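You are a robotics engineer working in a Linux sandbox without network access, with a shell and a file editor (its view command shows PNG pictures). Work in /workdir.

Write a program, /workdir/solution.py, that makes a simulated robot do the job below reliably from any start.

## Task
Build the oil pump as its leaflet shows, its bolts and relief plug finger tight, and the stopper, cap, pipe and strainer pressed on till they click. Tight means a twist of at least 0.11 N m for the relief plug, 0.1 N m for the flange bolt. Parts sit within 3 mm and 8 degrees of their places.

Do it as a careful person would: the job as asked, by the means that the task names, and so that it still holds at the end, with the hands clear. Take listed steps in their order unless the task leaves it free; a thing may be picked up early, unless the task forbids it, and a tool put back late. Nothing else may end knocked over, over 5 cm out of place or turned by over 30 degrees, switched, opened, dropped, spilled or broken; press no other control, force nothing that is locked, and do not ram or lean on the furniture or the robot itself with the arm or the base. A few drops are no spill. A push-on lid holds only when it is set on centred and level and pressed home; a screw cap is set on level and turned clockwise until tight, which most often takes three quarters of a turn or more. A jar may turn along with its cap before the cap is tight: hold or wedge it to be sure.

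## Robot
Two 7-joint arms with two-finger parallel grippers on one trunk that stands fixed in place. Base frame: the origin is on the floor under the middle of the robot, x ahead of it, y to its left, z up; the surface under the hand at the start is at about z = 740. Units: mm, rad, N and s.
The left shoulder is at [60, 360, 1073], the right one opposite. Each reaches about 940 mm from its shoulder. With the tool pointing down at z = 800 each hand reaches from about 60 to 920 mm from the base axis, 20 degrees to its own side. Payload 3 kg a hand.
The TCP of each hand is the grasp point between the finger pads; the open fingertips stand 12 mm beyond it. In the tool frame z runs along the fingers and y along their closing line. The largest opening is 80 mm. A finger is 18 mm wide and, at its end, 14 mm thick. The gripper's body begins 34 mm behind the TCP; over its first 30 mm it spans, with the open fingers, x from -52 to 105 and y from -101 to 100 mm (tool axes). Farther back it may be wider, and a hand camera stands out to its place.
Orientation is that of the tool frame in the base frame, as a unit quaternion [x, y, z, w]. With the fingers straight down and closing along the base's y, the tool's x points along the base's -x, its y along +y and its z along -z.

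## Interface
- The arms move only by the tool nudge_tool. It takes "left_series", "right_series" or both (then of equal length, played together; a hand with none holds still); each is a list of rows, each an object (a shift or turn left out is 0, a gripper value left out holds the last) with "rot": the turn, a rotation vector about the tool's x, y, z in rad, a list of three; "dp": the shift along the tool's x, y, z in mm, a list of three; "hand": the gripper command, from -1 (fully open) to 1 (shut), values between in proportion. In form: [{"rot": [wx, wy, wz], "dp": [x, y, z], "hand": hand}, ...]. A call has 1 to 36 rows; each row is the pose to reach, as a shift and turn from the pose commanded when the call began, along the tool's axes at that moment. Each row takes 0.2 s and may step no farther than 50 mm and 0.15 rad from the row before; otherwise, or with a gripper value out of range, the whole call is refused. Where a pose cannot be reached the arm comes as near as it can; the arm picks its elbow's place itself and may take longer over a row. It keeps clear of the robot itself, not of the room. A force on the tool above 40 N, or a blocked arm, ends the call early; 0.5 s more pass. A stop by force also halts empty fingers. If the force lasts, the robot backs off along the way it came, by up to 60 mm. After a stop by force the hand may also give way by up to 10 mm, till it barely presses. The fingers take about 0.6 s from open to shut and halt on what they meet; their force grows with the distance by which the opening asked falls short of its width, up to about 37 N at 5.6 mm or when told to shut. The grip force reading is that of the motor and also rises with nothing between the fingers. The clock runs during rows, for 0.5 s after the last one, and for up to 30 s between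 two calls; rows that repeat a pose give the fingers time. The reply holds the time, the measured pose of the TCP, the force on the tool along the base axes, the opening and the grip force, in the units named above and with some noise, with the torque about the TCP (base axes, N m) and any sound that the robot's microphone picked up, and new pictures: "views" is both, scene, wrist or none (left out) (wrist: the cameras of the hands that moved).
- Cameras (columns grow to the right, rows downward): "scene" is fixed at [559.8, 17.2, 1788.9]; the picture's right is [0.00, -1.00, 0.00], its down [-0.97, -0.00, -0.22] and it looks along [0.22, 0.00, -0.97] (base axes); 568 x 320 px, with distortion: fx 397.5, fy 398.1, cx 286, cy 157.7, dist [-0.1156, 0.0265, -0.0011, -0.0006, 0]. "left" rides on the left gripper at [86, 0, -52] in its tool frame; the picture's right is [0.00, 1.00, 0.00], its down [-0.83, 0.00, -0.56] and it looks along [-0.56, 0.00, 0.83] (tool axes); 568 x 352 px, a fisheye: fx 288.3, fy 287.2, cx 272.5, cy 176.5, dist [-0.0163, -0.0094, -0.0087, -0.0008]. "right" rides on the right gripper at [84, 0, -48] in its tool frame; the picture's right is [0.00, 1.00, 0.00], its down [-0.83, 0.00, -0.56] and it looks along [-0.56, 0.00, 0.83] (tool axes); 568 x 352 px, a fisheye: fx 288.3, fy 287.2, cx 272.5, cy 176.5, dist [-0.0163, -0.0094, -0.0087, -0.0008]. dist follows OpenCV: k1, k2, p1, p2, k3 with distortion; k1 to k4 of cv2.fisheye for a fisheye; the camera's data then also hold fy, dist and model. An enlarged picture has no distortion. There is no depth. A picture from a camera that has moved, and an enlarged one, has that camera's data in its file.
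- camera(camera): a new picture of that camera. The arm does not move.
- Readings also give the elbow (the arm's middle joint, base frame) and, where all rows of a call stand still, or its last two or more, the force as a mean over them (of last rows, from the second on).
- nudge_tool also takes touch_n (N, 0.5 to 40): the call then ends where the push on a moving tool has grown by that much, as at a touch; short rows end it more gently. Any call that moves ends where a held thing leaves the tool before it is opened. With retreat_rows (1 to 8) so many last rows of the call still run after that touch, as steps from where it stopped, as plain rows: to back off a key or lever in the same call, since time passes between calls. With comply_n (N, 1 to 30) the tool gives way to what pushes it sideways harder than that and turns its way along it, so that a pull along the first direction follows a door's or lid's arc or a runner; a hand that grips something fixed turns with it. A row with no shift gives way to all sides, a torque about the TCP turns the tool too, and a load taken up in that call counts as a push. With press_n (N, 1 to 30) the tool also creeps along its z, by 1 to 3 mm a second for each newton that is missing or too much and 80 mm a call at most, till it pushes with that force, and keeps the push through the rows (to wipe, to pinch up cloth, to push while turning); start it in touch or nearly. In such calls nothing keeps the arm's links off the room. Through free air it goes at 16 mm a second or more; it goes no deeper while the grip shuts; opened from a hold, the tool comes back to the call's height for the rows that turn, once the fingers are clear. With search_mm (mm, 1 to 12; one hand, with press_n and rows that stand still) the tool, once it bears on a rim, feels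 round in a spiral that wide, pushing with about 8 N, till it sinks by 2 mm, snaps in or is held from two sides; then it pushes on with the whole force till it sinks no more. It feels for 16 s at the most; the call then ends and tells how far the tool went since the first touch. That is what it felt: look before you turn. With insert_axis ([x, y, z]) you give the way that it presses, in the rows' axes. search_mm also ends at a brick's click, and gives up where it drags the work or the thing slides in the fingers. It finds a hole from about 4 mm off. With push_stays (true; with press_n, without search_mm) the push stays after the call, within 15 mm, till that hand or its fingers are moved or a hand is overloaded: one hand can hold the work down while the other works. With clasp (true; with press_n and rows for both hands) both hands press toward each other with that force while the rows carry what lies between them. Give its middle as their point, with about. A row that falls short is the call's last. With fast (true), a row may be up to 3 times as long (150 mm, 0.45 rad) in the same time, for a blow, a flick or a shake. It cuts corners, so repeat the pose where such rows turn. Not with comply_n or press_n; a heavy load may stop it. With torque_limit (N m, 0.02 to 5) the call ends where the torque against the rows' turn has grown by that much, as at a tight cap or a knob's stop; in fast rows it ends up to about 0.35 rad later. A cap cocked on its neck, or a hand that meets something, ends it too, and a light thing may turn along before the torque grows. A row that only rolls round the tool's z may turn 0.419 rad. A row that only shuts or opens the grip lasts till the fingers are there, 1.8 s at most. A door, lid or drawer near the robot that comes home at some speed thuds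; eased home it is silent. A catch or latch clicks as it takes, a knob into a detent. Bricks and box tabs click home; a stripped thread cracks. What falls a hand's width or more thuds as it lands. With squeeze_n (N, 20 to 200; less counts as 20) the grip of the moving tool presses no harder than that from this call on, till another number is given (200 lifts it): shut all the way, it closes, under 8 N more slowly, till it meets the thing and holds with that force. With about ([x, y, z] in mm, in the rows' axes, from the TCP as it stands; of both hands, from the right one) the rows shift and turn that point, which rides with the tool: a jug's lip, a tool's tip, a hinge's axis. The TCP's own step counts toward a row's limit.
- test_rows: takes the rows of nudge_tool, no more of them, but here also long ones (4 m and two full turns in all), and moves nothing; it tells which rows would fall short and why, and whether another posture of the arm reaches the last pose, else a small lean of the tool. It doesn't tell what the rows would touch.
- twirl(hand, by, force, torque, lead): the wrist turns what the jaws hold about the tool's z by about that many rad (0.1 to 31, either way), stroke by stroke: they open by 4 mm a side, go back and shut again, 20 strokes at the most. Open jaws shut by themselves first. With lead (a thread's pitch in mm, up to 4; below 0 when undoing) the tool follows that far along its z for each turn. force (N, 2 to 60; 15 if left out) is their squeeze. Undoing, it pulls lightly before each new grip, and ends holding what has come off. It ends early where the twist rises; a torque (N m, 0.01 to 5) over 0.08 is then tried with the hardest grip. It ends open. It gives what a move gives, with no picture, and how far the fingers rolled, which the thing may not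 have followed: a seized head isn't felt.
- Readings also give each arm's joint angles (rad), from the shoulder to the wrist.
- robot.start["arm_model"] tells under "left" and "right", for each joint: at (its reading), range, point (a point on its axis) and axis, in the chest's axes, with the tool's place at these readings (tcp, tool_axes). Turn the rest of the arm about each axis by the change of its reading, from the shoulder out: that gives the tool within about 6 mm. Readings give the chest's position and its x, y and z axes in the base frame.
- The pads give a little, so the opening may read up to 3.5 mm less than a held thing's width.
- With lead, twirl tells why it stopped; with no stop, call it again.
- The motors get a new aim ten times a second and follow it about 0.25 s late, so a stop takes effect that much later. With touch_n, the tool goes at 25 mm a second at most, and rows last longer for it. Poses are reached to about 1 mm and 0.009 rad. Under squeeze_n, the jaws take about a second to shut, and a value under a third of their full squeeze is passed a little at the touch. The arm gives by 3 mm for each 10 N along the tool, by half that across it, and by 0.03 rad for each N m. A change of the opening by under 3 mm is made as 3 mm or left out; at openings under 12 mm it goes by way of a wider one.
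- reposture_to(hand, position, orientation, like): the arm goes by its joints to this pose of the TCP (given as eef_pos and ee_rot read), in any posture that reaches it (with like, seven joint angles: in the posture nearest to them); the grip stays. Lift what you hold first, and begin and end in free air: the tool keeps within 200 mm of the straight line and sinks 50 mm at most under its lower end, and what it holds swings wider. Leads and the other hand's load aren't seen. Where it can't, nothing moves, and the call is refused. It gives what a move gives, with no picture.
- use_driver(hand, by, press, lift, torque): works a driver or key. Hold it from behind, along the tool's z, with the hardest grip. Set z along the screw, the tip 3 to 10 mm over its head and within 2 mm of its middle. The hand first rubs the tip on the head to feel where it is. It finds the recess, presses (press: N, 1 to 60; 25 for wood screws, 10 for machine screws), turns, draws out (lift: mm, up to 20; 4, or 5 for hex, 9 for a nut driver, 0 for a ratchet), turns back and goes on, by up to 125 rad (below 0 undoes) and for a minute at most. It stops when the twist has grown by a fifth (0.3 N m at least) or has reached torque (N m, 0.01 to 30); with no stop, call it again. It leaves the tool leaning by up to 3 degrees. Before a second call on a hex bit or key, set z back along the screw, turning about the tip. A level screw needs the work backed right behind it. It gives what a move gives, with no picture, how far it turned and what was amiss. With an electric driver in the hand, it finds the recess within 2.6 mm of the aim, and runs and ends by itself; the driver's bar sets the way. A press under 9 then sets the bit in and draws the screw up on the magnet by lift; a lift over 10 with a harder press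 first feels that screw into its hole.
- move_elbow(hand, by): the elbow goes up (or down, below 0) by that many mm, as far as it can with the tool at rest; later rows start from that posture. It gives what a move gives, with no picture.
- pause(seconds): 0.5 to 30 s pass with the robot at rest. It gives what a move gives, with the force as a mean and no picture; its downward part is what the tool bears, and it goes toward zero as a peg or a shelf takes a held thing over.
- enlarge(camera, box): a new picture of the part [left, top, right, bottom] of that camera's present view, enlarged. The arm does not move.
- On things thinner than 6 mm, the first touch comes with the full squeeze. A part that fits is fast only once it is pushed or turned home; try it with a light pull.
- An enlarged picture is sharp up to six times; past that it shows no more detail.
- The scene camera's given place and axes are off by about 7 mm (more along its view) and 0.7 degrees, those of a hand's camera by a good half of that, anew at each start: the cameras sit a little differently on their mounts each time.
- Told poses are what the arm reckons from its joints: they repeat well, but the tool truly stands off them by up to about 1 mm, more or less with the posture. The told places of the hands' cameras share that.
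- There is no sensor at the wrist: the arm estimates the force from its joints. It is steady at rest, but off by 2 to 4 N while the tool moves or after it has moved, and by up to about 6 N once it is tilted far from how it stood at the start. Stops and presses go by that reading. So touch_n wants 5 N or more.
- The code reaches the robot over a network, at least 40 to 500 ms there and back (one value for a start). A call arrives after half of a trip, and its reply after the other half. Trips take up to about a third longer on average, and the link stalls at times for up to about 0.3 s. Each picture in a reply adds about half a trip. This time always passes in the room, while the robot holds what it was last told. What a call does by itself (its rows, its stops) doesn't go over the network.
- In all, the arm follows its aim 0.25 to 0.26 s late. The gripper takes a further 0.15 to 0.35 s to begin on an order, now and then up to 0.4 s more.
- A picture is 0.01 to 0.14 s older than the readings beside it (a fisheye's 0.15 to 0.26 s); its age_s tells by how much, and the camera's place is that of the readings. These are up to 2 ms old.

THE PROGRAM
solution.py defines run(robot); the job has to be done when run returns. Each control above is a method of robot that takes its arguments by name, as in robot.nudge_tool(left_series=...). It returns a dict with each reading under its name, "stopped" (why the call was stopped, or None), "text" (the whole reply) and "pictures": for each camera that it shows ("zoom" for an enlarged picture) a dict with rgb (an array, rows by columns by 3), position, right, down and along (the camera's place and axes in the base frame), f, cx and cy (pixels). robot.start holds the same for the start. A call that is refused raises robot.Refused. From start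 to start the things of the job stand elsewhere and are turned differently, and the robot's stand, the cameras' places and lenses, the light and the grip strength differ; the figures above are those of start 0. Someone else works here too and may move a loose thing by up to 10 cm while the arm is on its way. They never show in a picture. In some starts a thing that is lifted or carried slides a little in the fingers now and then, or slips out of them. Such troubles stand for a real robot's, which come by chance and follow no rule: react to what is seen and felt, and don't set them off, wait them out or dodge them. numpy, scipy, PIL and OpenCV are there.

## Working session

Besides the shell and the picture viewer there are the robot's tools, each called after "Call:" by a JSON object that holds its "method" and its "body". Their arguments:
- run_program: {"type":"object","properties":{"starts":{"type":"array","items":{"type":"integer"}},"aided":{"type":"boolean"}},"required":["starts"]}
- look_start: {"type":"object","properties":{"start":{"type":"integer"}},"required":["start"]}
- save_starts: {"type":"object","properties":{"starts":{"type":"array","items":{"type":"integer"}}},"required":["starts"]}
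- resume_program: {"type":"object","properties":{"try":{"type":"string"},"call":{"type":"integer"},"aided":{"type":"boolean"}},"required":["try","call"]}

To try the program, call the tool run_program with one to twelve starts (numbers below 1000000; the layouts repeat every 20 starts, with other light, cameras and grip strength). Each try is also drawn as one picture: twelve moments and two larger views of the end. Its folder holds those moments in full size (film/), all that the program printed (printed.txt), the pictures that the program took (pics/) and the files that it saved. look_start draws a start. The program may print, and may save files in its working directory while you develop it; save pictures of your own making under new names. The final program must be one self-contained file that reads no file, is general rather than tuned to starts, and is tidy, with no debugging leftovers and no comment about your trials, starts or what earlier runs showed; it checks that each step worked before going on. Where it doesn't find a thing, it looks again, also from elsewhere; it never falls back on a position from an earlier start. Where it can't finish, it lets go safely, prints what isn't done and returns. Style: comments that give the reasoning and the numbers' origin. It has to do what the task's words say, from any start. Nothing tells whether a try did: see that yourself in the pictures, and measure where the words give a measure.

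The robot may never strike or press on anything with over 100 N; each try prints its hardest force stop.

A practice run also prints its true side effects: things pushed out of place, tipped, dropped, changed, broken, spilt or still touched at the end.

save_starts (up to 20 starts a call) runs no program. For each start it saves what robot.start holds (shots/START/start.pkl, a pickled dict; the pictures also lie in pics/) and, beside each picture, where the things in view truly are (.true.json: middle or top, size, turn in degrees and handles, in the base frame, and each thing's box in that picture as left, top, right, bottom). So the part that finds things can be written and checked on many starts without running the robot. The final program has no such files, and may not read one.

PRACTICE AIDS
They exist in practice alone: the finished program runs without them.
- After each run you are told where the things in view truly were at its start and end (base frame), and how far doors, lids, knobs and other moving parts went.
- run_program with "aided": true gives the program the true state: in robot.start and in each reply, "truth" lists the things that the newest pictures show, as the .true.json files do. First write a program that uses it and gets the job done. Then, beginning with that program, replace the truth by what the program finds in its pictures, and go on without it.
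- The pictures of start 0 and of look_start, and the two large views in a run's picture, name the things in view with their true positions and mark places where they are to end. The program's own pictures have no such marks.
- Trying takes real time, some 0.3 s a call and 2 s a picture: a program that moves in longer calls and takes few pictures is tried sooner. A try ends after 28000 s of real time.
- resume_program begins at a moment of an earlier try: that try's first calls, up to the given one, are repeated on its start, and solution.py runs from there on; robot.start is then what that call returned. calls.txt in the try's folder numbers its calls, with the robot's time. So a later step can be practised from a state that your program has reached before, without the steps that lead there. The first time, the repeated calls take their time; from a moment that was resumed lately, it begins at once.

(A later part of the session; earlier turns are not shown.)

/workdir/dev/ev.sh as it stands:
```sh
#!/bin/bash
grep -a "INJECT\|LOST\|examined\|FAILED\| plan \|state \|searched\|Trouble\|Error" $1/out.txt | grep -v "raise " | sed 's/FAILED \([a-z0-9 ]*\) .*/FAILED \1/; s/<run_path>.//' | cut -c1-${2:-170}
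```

```bash
cd /workdir; for s in 64 65 66; do echo == $s; dev/ev.sh runs/022_start$s 190 | grep -v state; done
```

```text
== 64
[77 294s] short gear plan 0 left -29.55 4 [ 0.   0.  -4.4] 17.0 12 True [  0. -18.  20.] -30.0 4.0
[87 327s] INJECT short gear 10 20 [21.6 92.4 56.6]
[89 330s] LOST the short gear slipped out of the fingers [21.8 92.2 86.8]
[110 443s]   examined 0.54 [ 29.5 131.2   0. ] 0.0 0.77 [ 29.1 132.2   2. ] 0.0 31.61 True T[ 0.  -1.9  1. ] 0 -90.0
[110 444s] short gear plan 0 left 10.34 4 [ 0.   0.  -4.4] 17.0 12 True [  0. -18.  20.] -30.0 4.0
[127 496s]   searched 20.42 [-0.6 -0.3] [-2.2 -0.5  0.5] stopped in row 4 : it sank and bears again, or is held from two sides
[132 506s] long gear plan 0 left -9.56 4 [ 0.   0.  -9.4] 22.0 12 True [ 0. 18. 60.] -13.9 4.0
[154 551s] dowel 1 plan 0 left -10.0 4 [0.  0.  4.6] 8.0 8 True [  0. -51.  15.] -50 4.0
[164 572s] INJECT dowel 1 9 12 [-94.8  82.8  21.8]
[166 573s] LOST the dowel 1 slipped out of the fingers [-94.1  82.5  42.8]
[187 615s]   examined 0.77 [-80.9 113.5 -29.5] 0.0 0.95 [-81.4 113.7 -28.6] 0.0 -148.24 True T[-0.5 -1.2  0.1] 0 -108.0
[187 618s] dowel 1 plan 0 left -18.59 4 [0.  0.  4.6] 8.0 8 True [  0. -51.  15.] -50 4.0
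[237 785s] dowel 2 plan 0 left -10.0 4 [0.  0.  4.6] 8.0 8 True [ 0. 51. 15.] -90 4.0
[314 998s] relief plunger plan 0 left -10.0 15 [0.  0.  5.9] 8.0 14 True [  0. -96.  31.] -30 15.0
[325 1019s] INJECT relief plunger 8 12 [-94.6  15.9   7.4]
[327 1021s] LOST the relief plunger slipped out of the fingers [-94.7  14.8  28.3]
[348 1064s]   examined 0.82 [-120.1   48.   -44. ] 90.48 0.95 [-120.8   47.7  -42.3] 90.0 -157.96 True T[-0.4 -0.4  0.3] 90 -68.0
[348 1065s] relief plunger plan 0 left -157.96 -45 [0. 0. 8.] 6.88 14 True [  0.  -96.   36.1] -40 45.0
[371 1116s] relief spring plan 0 left -10.0 15 [0.  0.  5.9] 8.0 12 True [  0. -96.  31.] -30 15.0
[384 1140s] LOST the relief spring slipped out of the fingers [-95.7 -68.2  18.1]
[408 1192s]   examined 0.82 [-94.3 -28.4 -30. ] 4.21 0.7 [-95.6 -30.3 -27.7] 0.0 42.3 True T[ 0.5 -0.2  1.2] 0 -100.0
[408 1195s] relief spring plan 0 right 26.36 4 [0.  0.  4.6] 8.0 12 True [  0. -96.  31.] 20 4.0
[430 1230s] relief plug plan 0 left 0.48 15 [0.  0.  4.4] 9.5 19 True [  0.  -96.   40.5] -30 15.0
[442 1254s] INJECT relief plug 7 14 [-38.4 247.1  20.4]
[444 1256s] LOST the relief plug slipped out of the fingers [-38.9 246.8  41.9]
[465 1305s]   examined 0.66 [-31.5 318.9 -20. ] 50.11 0.71 [-31.7 319.6 -17.9] 53.13 149.45 True T[ 0.2 -1.2 -0.1] 51 -106.0
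[465 1306s] relief plug plan 0 left -30.55 0 [0. 0. 5.] 7.0 19 False [-133.   110.1  -31.9] -0.55 0
[475 1330s] LOST the relief plug slipped out of the fingers [-133.5  111.    -2.3]
[496 1370s]   examined 0.25 [-109.5  108.2  -34. ] 47.19 0.4 [-110.6  108.9  -31.5] 42.8 179.55 True T[-0.   0.6  0.9] 100 137.0
[502 1384s]   examined 0.25 [-102.6  116.8  -35. ] 62.79 0.45 [-110.8   99.3  -41.6] 92.66 -133.48 True T[0.1 3.  3.1] 100 137.0
[508 1396s]   examined 0.22 [-104.8  110.1  -32. ] 0.0 0.36 [-108.5  111.8  -30.7] 32.29 148.81 True T[0.1 0.4 1.2] 100 137.0
[514 1407s]   examined 0.22 [-73.  239.6   0. ] 0.0 0.32 [-59.5 241.1 -16.6] 18.66 138.72 True T[ -46.6 -129.6  -11.9] 100 137.0
[532 1444s]   examined 0.27 [-71.9 185.6 -20. ] 174.86 0.24 [-60.  189.8 -30.2] 180.0 -170.09 True T[-43.8 -80.4 -17.8] 100 137.0
[538 1457s]   examined 0.26 [-71.5 234.3 -20. ] 173.19 0.27 [-55.4 240.3 -35. ] 172.92 -100.82 True T[ -48.5 -132.2  -12.9] 100 137.0
[544 1470s]   examined 0.23 [-124.9  185.     0.7] 34.07 0.29 [-111.3  190.   -16.9] 22.45 173.38 True T[  3.7 -80.1 -11.8] 100 137.0
[550 1485s]   examined 0.22 [-108.7  108.7  -33.3] 30.26 0.27 [-107.9  108.5  -34.2] 33.78 132.92 True T[0.3 5.  4.5] 100 137.0
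[580 1553s]   examined 0.55 [-110.1  101.2  -40.5] 97.37 0.75 [-110.   101.9  -39.9] 98.74 -128.15 True T[ 0.  -0.2  0.4] 100 137.0
[580 1576s] relief plug plan 0 left 51.85 0 [0.  0.  7.2] 4.82 19 False [-134.8  111.4  -40. ] -8.15 0
[595 1618s] LOST the relief plug had to be laid down for a better grip [-134.7  111.7  -40.4]
[616 1658s]   examined 0.33 [-131.3  113.   -34. ] 49.35 0.31 [-134.5  114.1  -32. ] 53.13 144.85 True T[ 3.1 -0.   0. ] 100 77.0
[622 1669s]   examined 0.23 [-73.  239.5   0. ] 0.0 0.29 [-60.4 242.5 -15.3] 21.0 140.92 True T[ -67.  -130.8  -13.4] 100 77.0
[628 1682s]   examined 0.22 [-131.7  106.   -35. ] 61.64 0.3 [-132.8  106.5  -35.2] 53.13 -151.43 True T[ 0.9 -0.8  3.2] 100 77.0
[634 1696s]   examined 0.21 [-73.1 190.6   0. ] 0.0 0.27 [-59.1 190.5 -16.9] 19.49 -129.53 True T[-67.8 -83.7 -11.7] 100 77.0
[652 1736s]   examined 0.32 [-130.4  113.9  -33.3] 33.0 0.34 [-130.   113.5  -33.5] 38.33 138.05 True T[0.5 0.2 3.4] 100 77.0
[658 1749s]   examined 0.29 [-72.  186.3 -20. ] 175.53 0.25 [-59.5 189.7 -30.9] 180.0 -85.85 True T[-65.3 -80.3 -17.1] 100 77.0
[664 1760s]   examined 0.27 [-126.1  110.5  -32. ] 0.0 0.33 [-126.   109.9  -32. ] 0.0 -176.62 True T[ 1.1 -0.4  4. ] 100 77.0
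[670 1772s]   examined 0.26 [-71.7 234.2 -20. ] 173.31 0.24 [-59.6 242.  -30.6] 180.0 -59.65 True T[ -65.1 -132.6  -17.4] 100 77.0
[688 1812s]   examined 0.27 [-125.8  107.9  -50. ] 167.21 0.34 [-127.1  110.1  -30.9] 0.0 -66.61 True T[ 2.2 -0.6  2.9] 100 77.0
[694 1824s]   examined 0.23 [-128.4  112.4  -35. ] 52.88 0.13 [-128.5  110.8  -30.7] 45.45 -60.16 True T[ 7.2 -7.5 -0.3] 100 77.0
[724 1895s]   examined 0.21 [-67.5 199.4   0. ] 0.0 0.28 [-58.3 189.1 -17.5] 20.47 148.35 True T[-69.4 -77.9 -11.1] 100 77.0
[743 1939s]   examined 0.26 [-107.1  256.1   -1.3] 32.69 0.24 [-111.1  240.5  -18.3] 20.88 66.84 True T[ -12.2 -127.7  -10.3] 100 77.0
[775 2019s]   examined 0.2 [ 33.3 -17.6  16.7] 12.9 0.2 [40.3 -0.1  1.6] 11.69 154.5 False T[-167.2  110.2  -29.8] 100 77.0
[793 2072s]   examined 0.22 [  53.  -372.4  -30. ] 0.0 0.21 [  56.4 -375.8  -33.4] 17.52 -125.54 True T[-183.7  482.6    4.9] 100 77.0
[799 2086s]   examined 0.2 [  56.3 -373.1  -29.3] 37.07 0.18 [  63.1 -372.2  -60.8] 157.74 172.76 False T[-192.4  481.9   13.5] 100 77.0
[811 2111s] FAILED relief plug
Trouble: the relief plug is nowhere to be seen
[814 2120s] gasket plan 0 right 90.34 12 [0.  0.  8.6] 5.0 38 True [0. 0. 7.] 90.0 12.0
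[833 2189s] cover plan 0 right -0.44 15 [0.  0.  2.9] 11.0 60 True [ 0.  0. 28.] -0.0 15.0
[857 2288s] flange bolt 1 plan 0 left 0.17 0 [0.  0.  4.5] 7.5 13 True [-30.   48.   32.7] -20 -0.0
[877 2372s] stopper plan 0 left 0.0 15 [0.  0.  4.9] 9.0 18 True [38.  0. 33.] -10 15.0
[916 2618s] collar plan 0 right 10.0 18 [0.  0.  6.2] 8.0 22 True [ 0.  18.  38.5] 30 18.0
[937 2725s] sprocket plan 0 right 29.79 15 [0.  0.  4.9] 9.0 43 True [ 0.  18.  49.4] 30.0 15.0
[958 2787s] cap plan 0 right 10.0 18 [0.  0.  3.2] 11.0 20 True [ 0.  18.  65.2] 20 18.0
[999 3007s] pipe plan 0 left 0.0 0 [ 0.  0. -8.] 20.0 16 True [-38.    0.   79.1] -20 -0.0
[1035 3241s] strainer plan 0 right 10.0 4 [0.  0.  1.6] 11.0 44.4 True [-38.    0.   91.6] 30 4.0
== 65
[77 315s] short gear plan 0 left -29.9 4 [ 0.   0.  -4.4] 17.0 12 True [  0. -18.  20.] -30.0 4.0
[100 379s] long gear plan 0 left -9.76 4 [ 0.   0.  -9.4] 22.0 12 True [ 0. 18. 60.] -9.84 4.0
[110 402s] INJECT long gear 3 12 [ 27.4 104.1  79.7]
[112 403s] LOST the long gear slipped out of the fingers [ 27.8 104.1 115.2]
[136 542s]   examined 0.5 [ 58.   32.5 -41.6] 104.05 0.47 [ 57.9  26.5 -33.6] 95.07 -82.6 True T[0.8 0.5 0.3] 95 175.0
[136 543s] long gear plan 0 left -82.6 0 [0. 0. 5.] 7.0 12.0 False [-170.4  104.1  -34.7] -172.6 0
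[150 586s] LOST the long gear had to be laid down for a better grip [-170.3  104.2  -33.4]
[172 688s]   examined 0.59 [-169.7  104.   -49.6] 103.56 0.49 [-173.1  105.2  -44.2] 104.64 -172.36 True T[ 1.  -0.1  0.3] 104 64.0
[172 703s] long gear plan 0 left -172.36 -45 [0.  0.  7.8] 7.0 12 False [-149.6  106.7   30.7] -172.36 27
[186 759s] LOST the long gear had to be laid down for a better grip [-149.6  106.5   32.7]
[208 849s]   examined 0.56 [-220.7  109.7  -49.6] 112.57 0.49 [-217.6  106.9  -55.7] 114.2 -176.82 True T[ 0.7 -0.1  0.6] 114 45.0
[208 868s] long gear plan 0 right 183.18 -25 [0.  0.  8.9] 5.81 12 False [-148.5   46.    -1.6] 123.18 20
[225 921s] LOST the long gear had to be laid down for a better grip [-148.7   46.2   -1.7]
[248 1008s]   examined 0.52 [-142.8   88.8   -3. ] 69.77 0.3 [-147.7   83.6    8.5] 68.38 0.05 True T[ 59.4 -62.4 -23.8] 104 0.0
[254 1028s]   examined 0.48 [-111.7   26.    -3. ] 63.09 0.35 [-119.1   27.9   12.6] 62.98 -0.06 True T[ 28.8  -6.8 -23.9] 104 0.0
[260 1047s]   examined 0.46 [-142.9   -2.6   -3. ] 69.66 0.26 [-142.2   -6.1   -9.5] 64.07 0.11 True T[52.2 27.4 -2.6] 104 0.0
[266 1066s]   examined 0.45 [-111.7  -17.    -3. ] 63.06 0.31 [-112.2  -15.8   -1.2] 63.0 -0.09 True T[ 21.8  36.8 -10.1] 104 0.0
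[284 1171s]   examined 0.48 [-293.2  153.8  -49.6] 102.34 0.29 [-295.1  149.8  -35. ] 95.56 179.83 True T[ 118.4 -128.3   -1.7] 104 0.0
[290 1189s]   examined 0.46 [-254.   200.   -49.6] 111.42 0.28 [-242.2  214.9  -77.2] 115.58 -179.74 True T[  70.  -193.8   25.1] 104 0.0
[296 1211s]   examined 0.46 [-293.4   95.5  -49.6] 102.43 0.33 [-287.3   99.8  -81.4] 119.98 179.95 True T[116.5 -78.4  26.2] 104 0.0
[302 1227s]   examined 0.45 [-112.1  -26.    -3. ] 61.94 0.3 [-105.3  -28.9  -14.6] 62.97 -0.08 True T[14.9 49.9  3.3] 104 0.0
[320 1313s]   examined 0.44 [ 3.7 19.3 31. ] 58.23 0.3 [10.1 14.3 19.3] 60.33 -11.85 True T[-102.2   -1.9  -28.8] 104 0.0
[326 1328s]   examined 0.38 [  3.  -10.7  31. ] 68.02 0.36 [ 12.1 -19.8  15.2] 64.65 11.93 True T[-102.8   49.   -27.7] 104 0.0
[332 1342s]   examined 0.33 [-155.1   58.9  -49.6] 110.62 0.49 [-156.1   58.9  -44.7] 104.64 123.07 True T[ 0.6 -0.5  0.9] 104 0.0
[332 1350s] long gear plan 0 right 123.07 -50 [0.  0.  7.6] 7.0 12 False [-151.1  -61.4   30.3] 183.07 20
[336 1364s] LOST the right hand didn't get to [-140.   35.   50.]: out of reach None
[359 1431s]   examined 0.48 [-143.1  103.2   -3. ] 69.11 0.13 [-210.2  102.7  -75.6] 127.41 179.75 True T[ 42.6 -81.4  15.4] 104 0.0
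[365 1446s]   examined 0.48 [-253.7  216.4  -49.6] 110.86 0.27 [-243.9  224.6  -73.4] 115.64 -179.81 True T[  71.7 -203.5   21.3] 104 0.0
[371 1462s]   examined 0.43 [-111.8  -15.3   -3. ] 62.53 0.32 [-105.5  -21.4  -14.4] 63.25 -0.08 True T[15.2 42.4  2.9] 104 0.0
[377 1477s]   examined 0.37 [-154.    59.3  -49.6] 106.95 0.51 [-156.1   58.8  -44.5] 104.64 123.06 True T[ 0.5 -0.5  0.6] 104 0.0
[377 1488s] long gear plan 0 right 123.06 -50 [0.  0.  7.6] 7.0 12 False [-151.1  -61.4   30.3] 183.06 20
[381 1501s] LOST the right hand didn't get to [-140.   34.   51.]: out of reach None
[404 1569s]   examined 0.57 [-152.4   57.1  -49.6] 103.45 0.54 [-156.2   58.8  -44.4] 104.64 123.19 True T[ 0.5 -0.5  0.5] 104 0.0
[404 1579s] long gear plan 0 right 123.19 -45 [0.  0.  7.8] 7.0 12 False [-138.6   30.8   30.7] 123.19 27
[408 1592s] LOST the right hand didn't get to [-140.   34.   51.]: out of reach None
[431 1660s]   examined 0.61 [-152.6   56.8  -49.6] 103.51 0.54 [-156.    59.   -44.4] 104.64 122.48 True T[ 0.9 -0.5  0.5] 104 0.0
[431 1669s] long gear plan 0 right 122.48 -45 [0.  0.  7.8] 7.0 12 False [-138.3   30.9   30.7] 122.48 27
[435 1685s] LOST the right hand didn't get to [-140.   35.   51.]: out of reach None
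[458 1757s]   examined 0.48 [-143.4  103.4   -3. ] 68.87 0.12 [-219.7  103.3  -26.5] 73.69 -179.5 True T[ 44.5 -82.6   7.2] 104 0.0
[464 1771s]   examined 0.46 [-253.9  217.   -49.6] 111.06 0.28 [-246.8  222.2  -67.3] 115.45 179.94 True T[  74.6 -200.9   15.3] 104 0.0
[470 1787s]   examined 0.43 [-112.1    0.2   -3. ] 62.31 0.36 [-105.4   -2.8  -14.6] 63.19 -0.01 True T[15.1 23.8  3.2] 104 0.0
[476 1802s]   examined 0.43 [-153.8   58.1  -49.6] 105.52 0.52 [-155.9   58.9  -44.8] 104.64 123.21 True T[ 0.3 -0.6  0.9] 104 0.0
[476 1811s] long gear plan 0 right 123.21 -45 [0.  0.  7.8] 7.0 12 False [-138.6   30.8   30.7] 123.21 27
[480 1824s] LOST the right hand didn't get to [-140.   35.   51.]: out of reach None
[503 1899s]   examined 0.49 [-143.   103.3   -3. ] 69.03 0.13 [-219.8  101.   -25.8] 74.32 178.98 True T[ 44.5 -79.1   6. ] 104 0.0
[509 1914s]   examined 0.47 [-153.    57.9  -49.6] 105.03 0.52 [-156.    58.7  -44.6] 104.64 123.11 True T[ 0.4 -0.5  0.7] 104 0.0
[509 1923s] long gear plan 0 right 123.11 -50 [0.  0.  7.6] 7.0 12 False [-151.1  -61.4   30.3] 183.11 20
[513 1941s] LOST the right hand didn't get to [-140.   34.   51.]: out of reach None
[513 1941s] FAILED long gear 
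Trouble: the right hand didn't get to [-140.   34.   51.]: out of reach
== 66
[77 303s] short gear plan 0 left -29.53 4 [ 0.   0.  -4.4] 17.0 12 True [  0. -18.  20.] -30.0 4.0
[95 351s] long gear plan 0 left -19.64 4 [ 0.   0.  -9.4] 22.0 12 True [ 0. 18. 60.] -20.42 4.0
[113 390s] dowel 1 plan 0 left -10.0 4 [0.  0.  4.6] 8.0 8 True [  0. -51.  15.] -50 4.0
[168 556s] dowel 2 plan 0 left -10.0 4 [0.  0.  4.6] 8.0 8 True [ 0. 51. 15.] -90 4.0
[219 743s] relief plunger plan 0 left -10.0 15 [0.  0.  5.9] 8.0 14 True [  0. -96.  31.] -30 15.0
[242 787s] relief spring plan 0 left -10.0 15 [0.  0.  5.9] 8.0 12 True [  0. -96.  31.] -30 15.0
[265 833s] relief plug plan 0 left 0.34 15 [0.  0.  4.4] 9.5 19 True [  0.  -96.   40.5] -30 15.0
[277 859s] INJECT relief plug 11 14 [-95.1  72.8  22.5]
[279 861s] LOST the relief plug slipped out of the fingers [-95.2  72.5  43.2]
[300 915s]   examined 0.26 [-85.5 123.6 -33.3] 25.79 0.38 [-85.4 123.6 -34.3] 26.94 130.7 True T[-1.3 -0.9  4.6] 99 77.0
[306 933s]   examined 0.24 [-71.1 188.4   0. ] 0.0 0.25 [-59.1 190.7 -17.2] 19.83 -139.73 True T[-27.  -73.6 -12. ] 99 77.0
[312 948s]   examined 0.21 [-79.8 119.2 -32. ] 0.0 0.35 [-79.6 121.1 -31.9] 19.59 10.62 True T[-0.8 -1.2  2.7] 99 77.0
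[330 996s]   examined 0.3 [-83.6 113.1 -35. ] 60.75 0.66 [-81.  129.6 -39.8] 98.65 77.14 True T[-0.5 -0.6 -0.3] 99 77.0
[330 1021s] relief plug plan 0 left 77.14 -25 [0.  0.  7.7] 7.0 14.0 False [-119.5  115.9  -29. ] 47.14 20
[344 1078s] LOST the relief plug had to be laid down for a better grip [-119.2  115.5  -29.2]
[365 1142s]   examined 0.31 [-159.9  108.8  -33.3] 28.16 0.41 [-158.9  110.9  -31.6] 31.57 95.05 True T[2.8 1.7 1.5] 100 -65.0
[371 1159s]   examined 0.28 [-162.6  107.7  -34. ] 40.35 0.34 [-163.9  107.3  -35.1] 53.13 160.22 True T[0.6 2.8 2.5] 100 -65.0
[377 1172s]   examined 0.27 [-157.2  109.1  -32. ] 0.0 0.32 [-158.7  109.3  -30.6] 16.93 114.7 True T[1.8 0.8 1.5] 100 -65.0
[383 1187s]   examined 0.26 [-71.7 240.4   0. ] 0.0 0.26 [-58.6 242.4 -16.7] 18.86 164.68 True T[-100.  -134.3  -12.5] 100 -65.0
[401 1228s]   examined 0.31 [-70.3 236.  -22. ] 174.83 0.29 [-58.9 242.  -16.2] 19.11 143.58 True T[ -99.2 -132.8  -13. ] 100 -65.0
[407 1245s]   examined 0.29 [-158.3  102.7  -33.3] 32.36 0.3 [-159.1  102.3  -31.5] 28.46 -119.89 True T[1.  1.  1.7] 100 -65.0
[413 1260s]   examined 0.28 [-160.9  104.7  -50. ] 174.51 0.36 [-159.1  108.8  -33. ] 26.66 100.7 True T[2.5 3.  3.4] 100 -65.0
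[419 1273s]   examined 0.27 [-72.4 186.5 -20. ] 174.32 0.3 [-59.2 189.8 -30.8] 180.0 97.35 True T[-96.3 -82.5 -17.9] 100 -65.0
[437 1316s]   examined 0.22 [-153.3  107.4  -33.3] 37.7 0.3 [-154.   107.5  -33.9] 28.38 37.54 True T[2.1 2.8 4.1] 100 -65.0
[443 1327s]   examined 0.2 [-67.5 181.9   2. ] 0.0 0.28 [-59.9 189.  -29.8] 180.0 -67.56 True T[-95.6 -81.7 -18.8] 100 -65.0
[462 1370s]   examined 0.57 [-166.1  102.8  -40.5] 97.42 0.76 [-165.4  103.7  -40.1] 98.83 -161.11 True T[ 0.4  0.5 -0. ] 100 -65.0
[462 1380s] relief plug plan 0 right 198.89 -25 [0.  0.  7.7] 7.0 19 False [-132.9 -128.4  -32. ] 168.89 20
[476 1412s] LOST the relief plug slipped out of the fingers [-95.2  50.2   8.7]
[501 1466s]   examined 0.66 [-109.6   63.8  -50. ] 178.85 0.7 [-109.7   64.   -49.7] 180.0 13.43 True T[-0.   0.3  0.1] 180 30.0
[501 1486s] relief plug plan 0 left -26.57 0 [0. 0. 5.] 7.0 14.0 False [-125.  -130.   -49.5] -206.57 0
[517 1539s] LOST the relief plug had to be laid down for a better grip [-125.2 -130.5  -49.3]
[541 1584s]   examined 0.75 [-125.5 -130.8  -50. ] 176.47 0.74 [-124.4 -130.2  -49.8] 180.0 52.31 True T[ 0.3 -0.4  0.2] 180 -149.0
[541 1601s] relief plug plan 0 right 32.31 0 [0. 0. 5.] 7.0 14.0 False [-125.    10.   -49.5] 152.31 0
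[555 1647s] LOST the relief plug had to be laid down for a better grip [-125.2   10.8  -49.2]
[578 1702s]   examined 0.77 [-126.6   10.8  -50. ] 176.27 0.71 [-126.4   11.2  -49.6] 180.0 -145.34 True T[ 0.5  0.1 -0.1] 180 -33.0
[578 1723s] relief plug plan 0 left -25.34 0 [0. 0. 5.] 7.0 14.0 False [-125.  -130.   -49.5] -55.34 0
[593 1772s] LOST the relief plug had to be laid down for a better grip [-125.2 -130.1  -49.4]
[616 1818s]   examined 0.78 [-126.2 -130.   -50. ] 176.22 0.75 [-125.1 -129.7  -49.8] 180.0 76.06 True T[0.1 0.  0.1] 180 -64.0
[616 1848s] relief plug plan 0 left -43.94 0 [0. 0. 5.] 7.0 14.0 False [-20.  117.  -49.5] 46.06 0
[630 1896s] LOST the relief plug slipped out of the fingers [-96.2  87.9 -20.1]
[651 1950s]   examined 0.58 [-92.5  54.5 -40.5] 95.68 0.76 [-92.6  55.  -39.9] 98.24 -59.77 True T[-0.2 -0.2 -0.2] 100 25.0
[651 1973s] relief plug plan 0 left -59.77 0 [0. 0. 5.] 7.0 14.0 False [-134.9  110.   -39.8] -179.77 0
[669 2042s] LOST the relief plug had to be laid down for a better grip [-134.4  109.9  -39.4]
[691 2095s]   examined 0.36 [-131.5  112.7  -34. ] 48.45 0.35 [-131.7  113.   -33.1] 42.12 141.97 True T[0.8 0.5 2. ] 100 -94.0
[697 2112s]   examined 0.22 [-72.8 190.6  -1.3] 30.47 0.25 [-57.4 189.2 -20.5] 26.63 96.64 True T[-68.7 -75.5  -9.2] 100 -94.0
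[703 2128s]   examined 0.22 [-122.2  236.6    2. ] 0.0 0.33 [-110.4  241.3  -17.7] 18.39 139.5 True T[ -17.5 -129.9  -11.5] 100 -94.0
[709 2144s]   examined 0.22 [-126.6  105.8  -33.3] 22.62 0.37 [-128.1  106.6  -31.7] 19.4 -121.33 True T[ 0.7 -0.1  2.5] 100 -94.0
[727 2189s]   examined 0.36 [-126.9  109.7  -32. ] 0.0 0.34 [-125.9  108.5  -32.5] 0.0 115.19 True T[0.2 0.8 3.9] 100 -94.0
[733 2203s]   examined 0.3 [-132.5  109.9  -35. ] 54.37 0.37 [-132.5  112.1  -34.8] 46.45 161.49 True T[-0.  -0.4  3.1] 100 -94.0
[739 2217s]   examined 0.28 [-72.2 185.7 -20. ] 175.73 0.28 [-60.  189.8 -30.5] 180.0 113.06 True T[-65.6 -80.5 -18.1] 100 -94.0
[745 2231s]   examined 0.22 [-121.3  234.   -20. ] 174.68 0.28 [-111.4  242.2  -31. ] 180.0 -98.15 True T[ -14.1 -132.8  -17.6] 100 -94.0
[763 2279s]   examined 0.2 [-128.2  112.2  -33.3] 24.77 0.43 [-128.8  112.7  -32.1] 24.44 126.85 True T[ 0.6 -0.   2.6] 100 -94.0
[781 2325s]   examined 0.29 [-121.   107.8  -34. ] 42.87 0.22 [-132.7  112.2  -47.6] 149.14 162.64 True T[ 2.1 -1.3  0.4] 100 -94.0
[839 2484s]   examined 0.31 [-108.3  202.5  -22. ] 175.55 0.29 [-111.   190.4  -31.2] 180.0 26.17 True T[-14.6 -81.  -17.4] 100 -94.0
[845 2499s]   examined 0.3 [-58.1 202.7 -22. ] 174.37 0.27 [-59.4 190.2 -30.9] 180.0 164.65 True T[-66.2 -81.  -17.7] 100 -94.0
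[851 2515s]   examined 0.26 [-106.2  258.2   -1. ] 60.42 0.2 [-124.7  241.   -21.2] 111.73 -153.17 True T[  -9.1 -135.9  -21.1] 100 -94.0
[857 2530s]   examined 0.25 [-107.6  207.2   -3.3] 22.34 0.26 [-111.1  193.5   -9.9] 12.68 -33.24 True T[-12.7 -85.3 -18.9] 100 -94.0
[877 2570s]   examined 0.28 [  51.1 -372.   -29.3] 9.01 0.19 [  70.8 -374.6  -50.8] 0.0 92.12 False T[-197.2  483.7   22.2] 100 -94.0
[883 2581s]   examined 0.2 [  43.1 -370.2  -32. ] 50.54 0.2 [  62.5 -372.1  -53.4] 48.37 161.22 False T[-196.   483.6   21.5] 100 -94.0
[895 2602s] FAILED relief plug
Trouble: the relief plug is nowhere to be seen
[898 2611s] gasket plan 0 right 90.29 12 [0.  0.  8.6] 5.0 38 True [0. 0. 7.] 90.0 12.0
[908 2637s] INJECT gasket 13 16 [-31.2  -0.3  80.1]
[910 2641s] LOST the gasket slipped out of the fingers [ 1.  -0.2 96.9]
[917 2651s] cover plan 0 right -0.64 15 [0.  0.  2.9] 11.0 60 True [ 0.  0. 28.] -0.0 15.0
[927 2691s] INJECT cover 5 16 [  27.5 -108.6   56.6]
[929 2694s] LOST the cover slipped out of the fingers [  27.7 -108.5   78.8]
[986 2939s]   examined 0.22 [ 33.9  -4.9 -25.6] 4.82 0.06 [ 38.8  17.5 -44.5] 8.15 6.32 False T[  -1.8 -128.2   67.7] 51 -90.0
[1006 3014s]   examined 0.2 [-18.4  -6.4  -0.2] 5.95 0.11 [-25.3   0.3   8.4] 7.23 63.16 True T[  61.2 -109.6   14.9] 51 -90.0
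[1024 3082s]   examined 0.21 [ -3.3  14.1 -30.7] 4.34 0.1 [ -3.1  13.6 -29.4] 4.01 155.07 False T[  37.5 -124.1   52.8] 51 -90.0
[1076 3335s] FAILED cover
Trouble: the cover is nowhere to be seen
```

```bash
cd /workdir; for s in 67 68 69; do echo == $s; dev/ev.sh runs/022_start$s 170 | grep -v state | awk '/LOST|INJECT/{p=1} p' | awk '/FAILED pipe/{print; exit} {print}'; done
```

```text
== 67
[255 827s] LOST the relief spring slipped out of the fingers [-88.2  87.1  11. ]
[276 873s]   examined 0.63 [-41.6 115.  -44. ] 97.18 0.55 [-40.2 113.1 -47.9] 103.94 -22.42 True T[-1.5  0.9  1.6] 90 -108.0
[276 874s] relief spring plan 0 left -202.42 -35 [ 0.   0.  11.2] 3.79 12 True [  0.  -96.   33.6] -40 41.06
[298 923s] relief plug plan 0 left 0.33 15 [0.  0.  4.4] 9.5 19 True [  0.  -96.   40.5] -30 15.0
[317 1032s]   searched 47.22 [-6.4  3.1] [-4.1 -1.1  1.4] stopped in row 4 : it sank and bears again, or is held from two sides
[326 1098s]   searched 46.52 [-7.5  1.1] [-3.  -1.   0.4] stopped in row 4 : it sank and bears again, or is held from two sides
[327 1102s] LOST the relief plug won't go in None
[354 1175s]   examined 0.65 [ -4.2 346.6 -18. ] 0.0 0.86 [ -4.2 344.3 -21.7] 0.0 71.0 True T[ 0.2 -0.1  0.2] 0 -90.0
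[354 1176s] relief plug plan 0 left -0.06 15 [0.  0.  4.4] 9.5 19 True [  0.  -96.   40.5] -30 15.0
[366 1204s] LOST the relief plug slipped out of the fingers [-10.  -95.5  49.9]
[392 1265s]   examined 0.57 [-46.1 -93.9 -22. ] 0.0 0.79 [-45.6 -95.  -18.9] 0.0 -140.56 True T[ 0.6  0.2 -0.6] 0 -117.0
[392 1266s] relief plug plan 0 right 32.5 4 [0.  0.  3.1] 9.5 19 True [  0.  -96.   40.5] 30 4.0
[408 1338s]   searched 43.63 [-10.4   0.6] [-1.3 -3.5  1.5] stopped in row 4 : it sank and bears again, or is held from two sides
[420 1371s] gasket plan 0 right 90.62 12 [0.  0.  8.6] 5.0 38 True [0. 0. 7.] 90.0 12.0
[438 1431s] cover plan 0 right -0.84 15 [0.  0.  2.9] 11.0 60 True [ 0.  0. 28.] 0.0 15.0
[457 1535s] flange bolt 4 plan 0 left -0.03 0 [0.  0.  4.5] 7.5 13 True [-30.  -48.   32.7] 10 -0.0
[469 1573s] INJECT flange bolt 4 12 18 [-54.2 -48.6  63.3]
[471 1585s] LOST the flange bolt 4 slipped out of the fingers [-54.1 -48.2  84. ]
[495 1641s]   examined 0.59 [-79.7 -42.7 -20. ] 0.0 0.91 [-82.  -45.1 -13.4] 0.0 172.32 True T[ 0.1  0.4 -0.1] 0 -82.0
[495 1642s] flange bolt 4 plan 0 right 8.47 0 [0.  0.  4.5] 7.5 13 True [-30.  -48.   32.7] 20 -0.0
[515 1707s] stopper plan 0 left 0.0 15 [0.  0.  4.9] 9.0 18 True [38.  0. 33.] -10 15.0
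[527 1741s] INJECT stopper 4 11 [-26.8 230.    6.8]
[529 1743s] LOST the stopper slipped out of the fingers [-26.5 228.7  27.6]
[550 1787s]   examined 0.84 [-42.1 280.8 -18.5] 0.0 0.93 [-42.3 281.9 -16.4] 0.0 171.22 True T[ 0.4  0.3 -0.6] 0 -92.0
[550 1788s] stopper plan 0 left 18.62 15 [0.  0.  4.9] 9.0 18 True [38.  0. 33.] -10 15.0
[585 2054s] collar plan 0 right 10.0 18 [0.  0.  6.2] 8.0 22 True [ 0.  18.  38.5] 30 18.0
[608 2200s] sprocket plan 0 right 30.14 15 [0.  0.  4.9] 9.0 43 True [ 0.  18.  49.4] 30.0 15.0
[618 2254s] INJECT sprocket 5 11 [   0.  -208.5   -5.6]
[620 2256s] LOST the sprocket slipped out of the fingers [  -0.6 -208.6   16.2]
[641 2307s]   examined 0.72 [  -0.2 -257.8  -38.5] 0.0 0.75 [  -0.4 -257.3  -38.1] 0.0 -80.58 True T[ 1.4  0.6 -0.9] 0 -90.0
[641 2308s] sprocket plan 0 right 9.93 18 [0.  0.  5.2] 9.0 43 True [ 0.  18.  49.4] 30.0 18.0
[659 2408s] cap plan 0 right 10.0 18 [0.  0.  3.2] 11.0 20 True [ 0.  18.  65.2] 30 18.0
[698 2594s] pipe plan 0 left 0.0 0 [ 0.  0. -8.] 20.0 16 True [-38.    0.   79.1] -20 -0.0
[710 2646s] INJECT pipe 2 11 [ 36.6 275.8  41.8]
[712 2649s] LOST the pipe slipped out of the fingers [ 37.  275.6  74.1]
[734 2708s]   examined 0.24 [ 51.2 363.4  19.4] 21.4 0.24 [ 52.7 372.1  -6. ] 43.65 89.96 True T[-13.6 -54.4   4.1] 93 -12.0
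[740 2724s]   examined 0.24 [ 74.3 380.3 -29.4] 99.25 0.16 [ 80.9 377.8 -43.2] 92.39 88.96 False T[-41.2 -49.5  15.2] 93 -12.0
[746 2735s]   examined 0.22 [  5.9 247.7  24. ] 0.0 0.09 [  4.5 241.1 -50.3] 174.28 -64.83 True T[ 36.   50.1 -10. ] 93 -12.0
[776 2812s]   examined 0.32 [-137.9  221.4  -29.4] 96.72 0.22 [-135.9  226.7  -30.6] 98.89 179.6 True T[141.3  67.8  -1.2] 93 -12.0
[782 2825s]   examined 0.26 [-137.   367.5  -29.4] 88.88 0.26 [-135.8  369.5  -41.6] 88.26 -179.94 False T[140.9 -75.3  16.1] 93 -12.0
[801 2869s]   examined 0.36 [-95.7 230.7  19.4] 36.95 0.19 [-97.6 241.7  32.1] 38.92 -90.03 True T[136.6  31.2 -32.2] 93 -12.0
[807 2884s]   examined 0.23 [ 74.9 269.4 -29.4] 95.5 0.15 [ 73.8 267.5 -33.7] 98.84 -61.54 True T[-18.7  -2.8   2. ] 93 -12.0
[813 2897s]   examined 0.23 [ 96.1 289.  -31.4] 97.12 0.17 [ 97.6 289.1 -27. ] 92.39 -32.21 True T[-29.8 -13.   -0.9] 93 -12.0
[819 2911s]   examined 0.23 [ 28.2 350.7  24. ] 0.0 0.11 [ 54.6 362.8   9.7] 40.92 -4.95 True T[  6.7 -70.5 -10.6] 93 -12.0
[837 2967s]   examined 0.31 [-137.   164.   -29.4] 87.69 0.21 [-136.3  161.4  -28.7] 97.02 179.17 True T[141.6 133.3  -1.9] 93 -12.0
[843 2983s]   examined 0.21 [-42.    3.1  22.6] 91.46 0.18 [-41.9   5.   20.5] 92.39 129.92 True 
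[849 2996s]   examined 0.2 [-164.    84.9   10. ] 0.0 0.19 [-163.4   89.5   20.7] 4.0 59.89 True T[203.6 206.8 -13.3] 93 -12.0
[855 3008s]   examined 0.2 [-166.2   22.7  -15. ] 58.89 0.16 [-169.8   14.3  -20.4] 53.94 98.22 True T[204.9 307.2  13.9] 93 -12.0
[873 3053s]   examined 0.42 [-49.6  55.8  20.6] 90.14 0.21 [-47.6  52.4  19. ] 87.78 179.72 True 
[879 3066s]   examined 0.37 [-122.3  227.4   -1. ] 69.13 0.16 [-119.3  229.7   -0.3] 63.03 178.78 True T[128.1  65.2 -10.8] 93 -12.0
[885 3077s]   examined 0.32 [-41.5  74.1  69.4] 27.81 0.13 [-39.4  56.2  55.7] 21.6 105.57 True 
[891 3088s]   examined 0.3 [-160.6   -4.5  -43.4] 90.34 0.22 [-158.6   -5.9  -57.2] 99.13 -83.19 False T[201.6 266.8  25.3] 93 -12.0
[911 3144s]   examined 0.24 [-71.8 -28.   69.4] 30.93 0.2 [-70.1 -22.4  63.5] 33.52 -176.47 True 
[917 3157s]   examined 0.22 [-9.7  3.4 46.6] 92.78 0.17 [-61.4 -15.3  33. ] 92.39 -154.89 True 
[935 3210s]   examined 0.44 [-35.8 -30.4  75.4] 30.64 0.2 [-40.7 -44.9  89.3] 32.48 87.57 True 
[941 3226s]   examined 0.33 [-161.4   -0.   -43.4] 96.19 0.25 [-163.5  -55.2  -57.8] 94.74 -87.46 False T[204.  315.6  28.4] 93 -12.0
[947 3240s]   examined 0.3 [-139.6  -48.     5.4] 27.99 0.25 [-127.6  -52.5    3.4] 40.0 0.1 True T[188.4 346.8  -3.9] 93 -12.0
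[953 3255s]   examined 0.29 [-42.  -62.7  66. ] 0.0 0.18 [-36.9 -46.8 -23.7] 179.46 87.87 True 
[977 3310s]   examined 0.39 [ 148.  -269.7    7.4] 32.29 0.29 [ 141.9 -275.   -71.8] 146.9 -171.2 False T[-121.2  566.4   16.8] 93 -12.0
[983 3323s]   examined 0.36 [ 148.9 -298.4    9.4] 32.26 0.25 [ 156.4 -286.4  -79.8] 148.14 -170.63 False T[-135.1  577.7   24.4] 93 -12.0
[1001 3366s]   examined 0.35 [ 130.6 -265.    11.4] 38.73 0.09 [ 115.3 -317.9  -26.9] 140.78 -94.47 True T[-78.  590.7 -25.9] 93 -12.0
[1007 3378s]   examined 0.35 [-182.7 -364.8    5.4] 54.57 0.12 [-184.1 -368.2   22.7] 56.34 175.18 True T[194.9 664.9 -30.4] 93 -12.0
[1013 3393s]   examined 0.32 [-130.6 -420.8  -43.4] 99.68 0.24 [-128.  -420.2  -47.8] 112.89 -87.39 True T[168.4 683.2   8.1] 93 -12.0
[1019 3411s]   examined 0.31 [ -24.4 -420.9  -43.4] 99.93 0.2 [ -28.2 -430.4  -25.7] 113.16 -88.82 True T[ 67.9 693.4 -14.2] 93 -12.0
[1019 3411s] FAILED pipe
== 68
[377 1213s] INJECT flange bolt 1 6 14 [-37.  102.   50.9]
[379 1216s] LOST the flange bolt 1 slipped out of the fingers [-37.3 102.1  71.1]
[400 1273s]   examined 0.55 [-51.1 100.3 -40.8] 77.6 0.77 [-51.2 101.1 -38.4] 77.33 -92.0 True T[-0.  -0.3  0. ] 79 -11.0
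[400 1274s] flange bolt 1 plan 0 left -92.0 0 [0. 0. 9.] 2.96 13 False [-142.6 -129.4  -37.7] -182.0 0
[416 1336s] LOST the flange bolt 1 had to be laid down for a better grip [-142.3 -129.7  -37. ]
[440 1387s]   examined 0.66 [-139.1 -126.6  -40.8] 77.6 0.84 [-139.7 -127.2  -39.1] 79.8 175.54 True T[-1.1  1.   0. ] 79 -105.0
[440 1387s] flange bolt 1 plan 0 left -184.46 -50 [0.  0.  7.6] 7.0 13 True [-30.   48.   32.7] -20 29.8
[464 1470s] stopper plan 0 left 0.0 15 [0.  0.  4.9] 9.0 18 True [38.  0. 33.] -10 15.0
[500 1697s] collar plan 0 right 10.0 18 [0.  0.  6.2] 8.0 22 True [ 0.  18.  38.5] 30 18.0
[512 1733s] INJECT collar 5 11 [  48.3 -208.7   22.5]
[514 1735s] LOST the collar slipped out of the fingers [  48.2 -208.5   41.4]
[539 1781s]   examined 0.65 [  54.7 -241.1  -41. ] 0.0 0.92 [  54.6 -241.5  -39. ] 0.0 -118.56 True T[-0.9 -1.3 -0.3] 0 -86.0
[539 1782s] collar plan 0 right 20.57 18 [0.  0.  6.2] 8.0 22 True [ 0.  18.  38.5] 30 18.0
[558 1870s] sprocket plan 0 right 30.28 15 [0.  0.  4.9] 9.0 43 True [ 0.  18.  49.4] 30.0 15.0
[578 1964s] cap plan 0 right 10.0 18 [0.  0.  3.2] 11.0 20 True [ 0.  18.  65.2] 30 18.0
[589 1987s] INJECT cap 6 12 [  44.5 -224.6    7.7]
[591 1989s] LOST the cap slipped out of the fingers [  44.1 -225.4   32. ]
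[612 2040s]   examined 0.9 [  48.3 -249.7  -37. ] 0.0 0.98 [  48.4 -250.3  -35. ] 0.0 -35.19 True T[-1.8 -0.6 -0.3] 0 -84.0
[612 2041s] cap plan 0 right 19.47 18 [0.  0.  3.2] 11.0 20 True [ 0.  18.  65.2] 30 18.0
[648 2248s] pipe plan 0 left 0.0 0 [ 0.  0. -8.] 20.0 16 True [-38.    0.   79.1] -20 -0.0
[685 2506s] strainer plan 0 right 10.0 4 [0.  0.  1.6] 11.0 44.4 True [-38.    0.   91.6] 30 4.0
[697 2546s] INJECT strainer 7 11 [ -62.  -161.1    4.9]
[699 2548s] LOST the strainer slipped out of the fingers [ -61.2 -161.6   28.1]
[720 2595s]   examined 0.85 [ -66.1 -199.8  -26.1] 0.0 0.88 [ -65.8 -200.3  -25.3] 0.0 -10.29 True 
[720 2596s] strainer plan 0 right 21.26 4 [0.  0.  1.6] 11.0 44.4 True [-38.    0.   91.6] 30 4.0
== 69
[317 861s] INJECT cover 2 16 [  49.5 -196.5   66.1]
[319 862s] LOST the cover slipped out of the fingers [  50.4 -196.5   88.4]
[340 945s]   examined 0.74 [  50.4 -197.5  -23.6] 0.42 0.76 [  50.4 -196.6  -23.8] 0.0 16.96 True T[-0.3 -1.2  1.6] 0 -90.0
[340 945s] cover plan 0 right 0.13 12 [0.  0.  2.6] 11.0 60 True [ 0.  0. 28.] -0.0 12.0
[359 1016s] flange bolt 2 plan 0 left 0.11 18 [0.  0.  6.7] 7.5 13 True [ 30.  -48.   32.7] -20 18.0
[371 1045s] INJECT flange bolt 2 6 12 [-94.1  82.8  39.2]
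[373 1056s] LOST the flange bolt 2 slipped out of the fingers [-94.2  82.4  58.3]
[394 1112s]   examined 0.71 [-80.4 128.6 -20. ] 0.0 0.88 [-83.5 129.9 -13.1] 0.0 78.76 True T[ 0.7 -0.8  0.9] 0 -95.0
[394 1114s] flange bolt 2 plan 0 left -5.76 18 [0.  0.  6.7] 7.5 13 True [ 30.  -48.   32.7] -20 18.0
[416 1178s] stopper plan 0 left 0.0 15 [0.  0.  4.9] 9.0 18 True [38.  0. 33.] -10 15.0
[428 1204s] INJECT stopper 6 11 [-14.4 184.4   1.3]
[430 1206s] LOST the stopper slipped out of the fingers [-14.9 184.2  23.6]
[451 1250s]   examined 0.84 [-30.3 234.8 -18.5] 0.0 0.97 [-29.7 235.8 -16.2] 0.0 -38.87 True T[ 0.9 -0.6  0.5] 0 -93.0
[451 1250s] stopper plan 0 left -10.25 15 [0.  0.  4.9] 9.0 18 True [38.  0. 33.] -10 15.0
[486 1432s] collar plan 0 right 10.0 18 [0.  0.  6.2] 8.0 22 True [ 0.  18.  38.5] 30 18.0
[499 1457s] INJECT collar 5 11 [  47.4 -208.6   22.4]
[501 1458s] LOST the collar slipped out of the fingers [  47.6 -208.7   42.4]
[526 1497s]   examined 0.71 [  52.6 -234.1  -41. ] 0.0 0.94 [  52.4 -234.7  -39.1] 0.0 -69.58 True T[-0.3 -1.2  0.9] 0 -85.0
[526 1497s] collar plan 0 right 17.73 18 [0.  0.  6.2] 8.0 22 True [ 0.  18.  38.5] 30 18.0
[546 1555s] sprocket plan 0 right 30.24 15 [0.  0.  4.9] 9.0 43 True [ 0.  18.  49.4] 30.0 15.0
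[565 1625s] cap plan 0 right 10.0 18 [0.  0.  3.2] 11.0 20 True [ 0.  18.  65.2] 20 18.0
[607 1789s] pipe plan 0 left 0.0 0 [ 0.  0. -8.] 20.0 16 True [-38.    0.   79.1] -20 -0.0
[617 1823s] INJECT pipe 7 11 [  4.4 162.   38.9]
[619 1840s] LOST the pipe slipped out of the fingers [  4.3 161.4  71.7]
[641 1897s]   examined 0.49 [ 80.3 113.9 -43.4] 89.9 0.55 [ 14.1  87.4 -41.9] 92.39 -154.89 True T[ 2.4 -0.7  1.3] 93 114.0
[641 1898s] pipe plan 0 left -94.89 12 [0.  0.  6.6] 7.0 66.35 False [-144.4   82.1  -41.6] -64.89 12
[656 1943s] LOST the pipe had to be laid down for a better grip [-144.3   81.8  -40.7]
[677 1986s]   examined 0.3 [-187.6   90.4    5.4] 31.6 0.15 [-193.4   96.4   13.2] 37.59 121.25 True T[ 52.8  44.5 -25.5] 93 -156.0
[683 1997s]   examined 0.28 [-13.4  81.1  11.4] 36.62 0.19 [-8.6 78.  11.4] 39.25 0.34 True 
[689 2010s]   examined 0.28 [-130.7  156.9  -29.4] 92.23 0.19 [-134.3  222.3  -23.9] 92.39 89.37 True T[  4.9 -65.2 -16.8] 93 -156.0
[695 2029s]   examined 0.26 [-187.5   39.3    5.4] 26.62 0.15 [-182.4   37.3  -11. ] 27.49 -155.96 True T[38.2 79.5  2. ] 93 -156.0
[713 2079s]   examined 0.4 [ 10.3 137.2 -43.4] 90.05 0.21 [ 35.5 140.8 -65.9] 103.78 88.06 False T[-164.2   15.3   18.6] 93 -156.0
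[719 2094s]   examined 0.31 [-191.7   23.9    5.4] 27.46 0.2 [-191.2   21.8    0.5] 27.73 -166.39 True T[46.  97.7 -9.7] 93 -156.0
[725 2108s]   examined 0.29 [-183.1   19.4  -15. ] 60.14 0.2 [-177.5   13.   -31.4] 59.5 108.34 True T[ 38.5 138.    9.4] 93 -156.0
[731 2122s]   examined 0.25 [-191.6   76.2    5.4] 32.05 0.18 [-188.6   74.3   -3.6] 32.71 135.24 True T[45.7 61.8 -7. ] 93 -156.0
[752 2171s]   examined 0.29 [-69.3  27.2  67.4] 29.91 0.24 [-34.8  -7.9 -13.1] 151.91 -45.37 True 
[758 2184s]   examined 0.26 [ -9.  -46.5  20.6] 93.04 0.25 [ -1.6 -57.6   7.7] 92.39 -60.62 False 
[764 2198s]   examined 0.23 [-164.1   81.5    5.4] 9.45 0.14 [-167.    74.9   10.9] 0.0 141.76 True T[ 37.2  48.3 -16.1] 93 -156.0
[782 2239s]   examined 0.32 [-36.7  91.9  42.6] 95.86 0.17 [-30.9  79.1  33.2] 92.39 105.01 True 
[788 2250s]   examined 0.31 [-37.8   6.   20.6] 97.82 0.2 [-26.5 -88.3   4. ] 92.39 -77.05 True 
[794 2260s]   examined 0.24 [16.3 96.4 46.6] 93.07 0.13 [26.2 76.2 33. ] 92.39 81.62 True 
[800 2270s]   examined 0.24 [-140.7   62.4    5.4] 31.44 0.1 [-136.7   69.3   15.1] 33.6 41.46 True T[ 21.   66.4 -26. ] 93 -156.0
[820 2313s]   examined 0.35 [ 72.1 -74.2  15.4] 35.34 0.27 [ 99.4 -69.6 -13.9] 39.5 2.43 True 
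[826 2323s]   examined 0.31 [-70.4 -27.3  67.4] 26.74 0.23 [-71.7 -24.5  66.7] 27.18 179.84 True 
[832 2333s]   examined 0.3 [-69.2 -26.5  65.4] 31.2 0.28 [-33.6  15.3 -12.5] 147.81 50.34 True 
[853 2377s]   examined 0.41 [-50.2 -53.5  18.6] 89.42 0.2 [-46.4 -50.3  15.5] 92.39 177.7 True 
[859 2390s]   examined 0.4 [-39.3 -17.8  67.4] 30.86 0.15 [-38.4 -26.3  71.6] 31.21 95.61 True 
[865 2401s]   examined 0.3 [   9.9 -121.3   14.6] 97.78 0.25 [-40.8 -69.2   2.8] 90.26 141.29 True 
[871 2415s]   examined 0.3 [-161.1    0.6  -43.4] 93.81 0.24 [-164.5  -56.7  -55.1] 92.39 -88.51 False T[ 35.5 145.9  14.5] 93 -156.0
[891 2453s]   examined 0.38 [-137.8  256.   -29.4] 95.06 0.21 [-133.5  256.1  -40.6] 116.54 179.91 True T[ -26.7 -132.9  -13.8] 93 -156.0
[897 2467s]   examined 0.28 [-137.2  367.5  -29.4] 88.77 0.21 [-137.1  369.4  -38.6] 90.43 179.79 False T[ -26.7 -246.1   -0.8] 93 -156.0
[903 2479s]   examined 0.21 [-75.6 342.8  -1. ] 63.27 0.13 [-75.8 344.   -7.1] 69.32 -179.47 True T[ -85.8 -221.2  -20.1] 93 -156.0
[922 2520s]   examined 0.22 [-15.8 258.7  24. ] 0.0 0.07 [-21.7 261.2  30.8] 15.55 130.11 True T[-114.  -131.1  -37.2] 93 -156.0
[928 2532s]   examined 0.22 [ 31.8 373.8  19.4] 20.54 0.13 [ 46.3 368.5   1.2] 20.35 127.7 True T[-183.3 -236.    -8.6] 93 -156.0
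[948 2568s]   examined 0.4 [  67.5 -193.8    5.4] 41.23 0.19 [  72.  -188.2   -0.1] 41.43 0.06 True T[-179.3  311.3  -13.6] 93 -156.0
[954 2578s]   examined 0.3 [ -61.3 -407.8  -21.4] 97.48 0.26 [ -62.5 -407.7  -15.4] 92.39 -62.48 True T[-51.7 500.7 -25.3] 93 -156.0
[960 2589s]   examined 0.29 [ -69.5 -203.4  -13. ] 61.53 0.23 [ -63.1 -256.2  -59.6] 116.28 -91.99 True T[-67.8 348.9   5.4] 93 -156.0
[966 2600s]   examined 0.28 [ -75.8 -309.   -43.4] 98.79 0.16 [ -55.1 -301.   -74.7] 110.05 -90.25 False T[-74.9 392.2  23.9] 93 -156.0
[985 2634s]   examined 0.39 [   7.2 -421.   -43.4] 101.34 0.2 [   2.2 -423.7  -41.6] 114.68 -87.31 True T[-130.6  516.   -11.9] 93 -156.0
[991 2643s]   examined 0.36 [   4.  -187.3    5.4] 35.13 0.21 [   1.3 -194.4   12.1] 40.29 89.89 True T[-131.1  339.6  -25.3] 93 -156.0
[997 2654s]   examined 0.36 [ -11.2 -187.3    5.4] 35.14 0.2 [ -11.9 -186.1    5.4] 40.28 89.63 True T[-117.8  331.2  -18.7] 93 -156.0
[1003 2666s]   examined 0.36 [ -27.2 -187.2    5.4] 35.14 0.21 [ -25.5 -183.3    2.8] 40.21 89.72 True T[-104.3  328.4  -16. ] 93 -156.0
[1003 2666s] FAILED pipe
```

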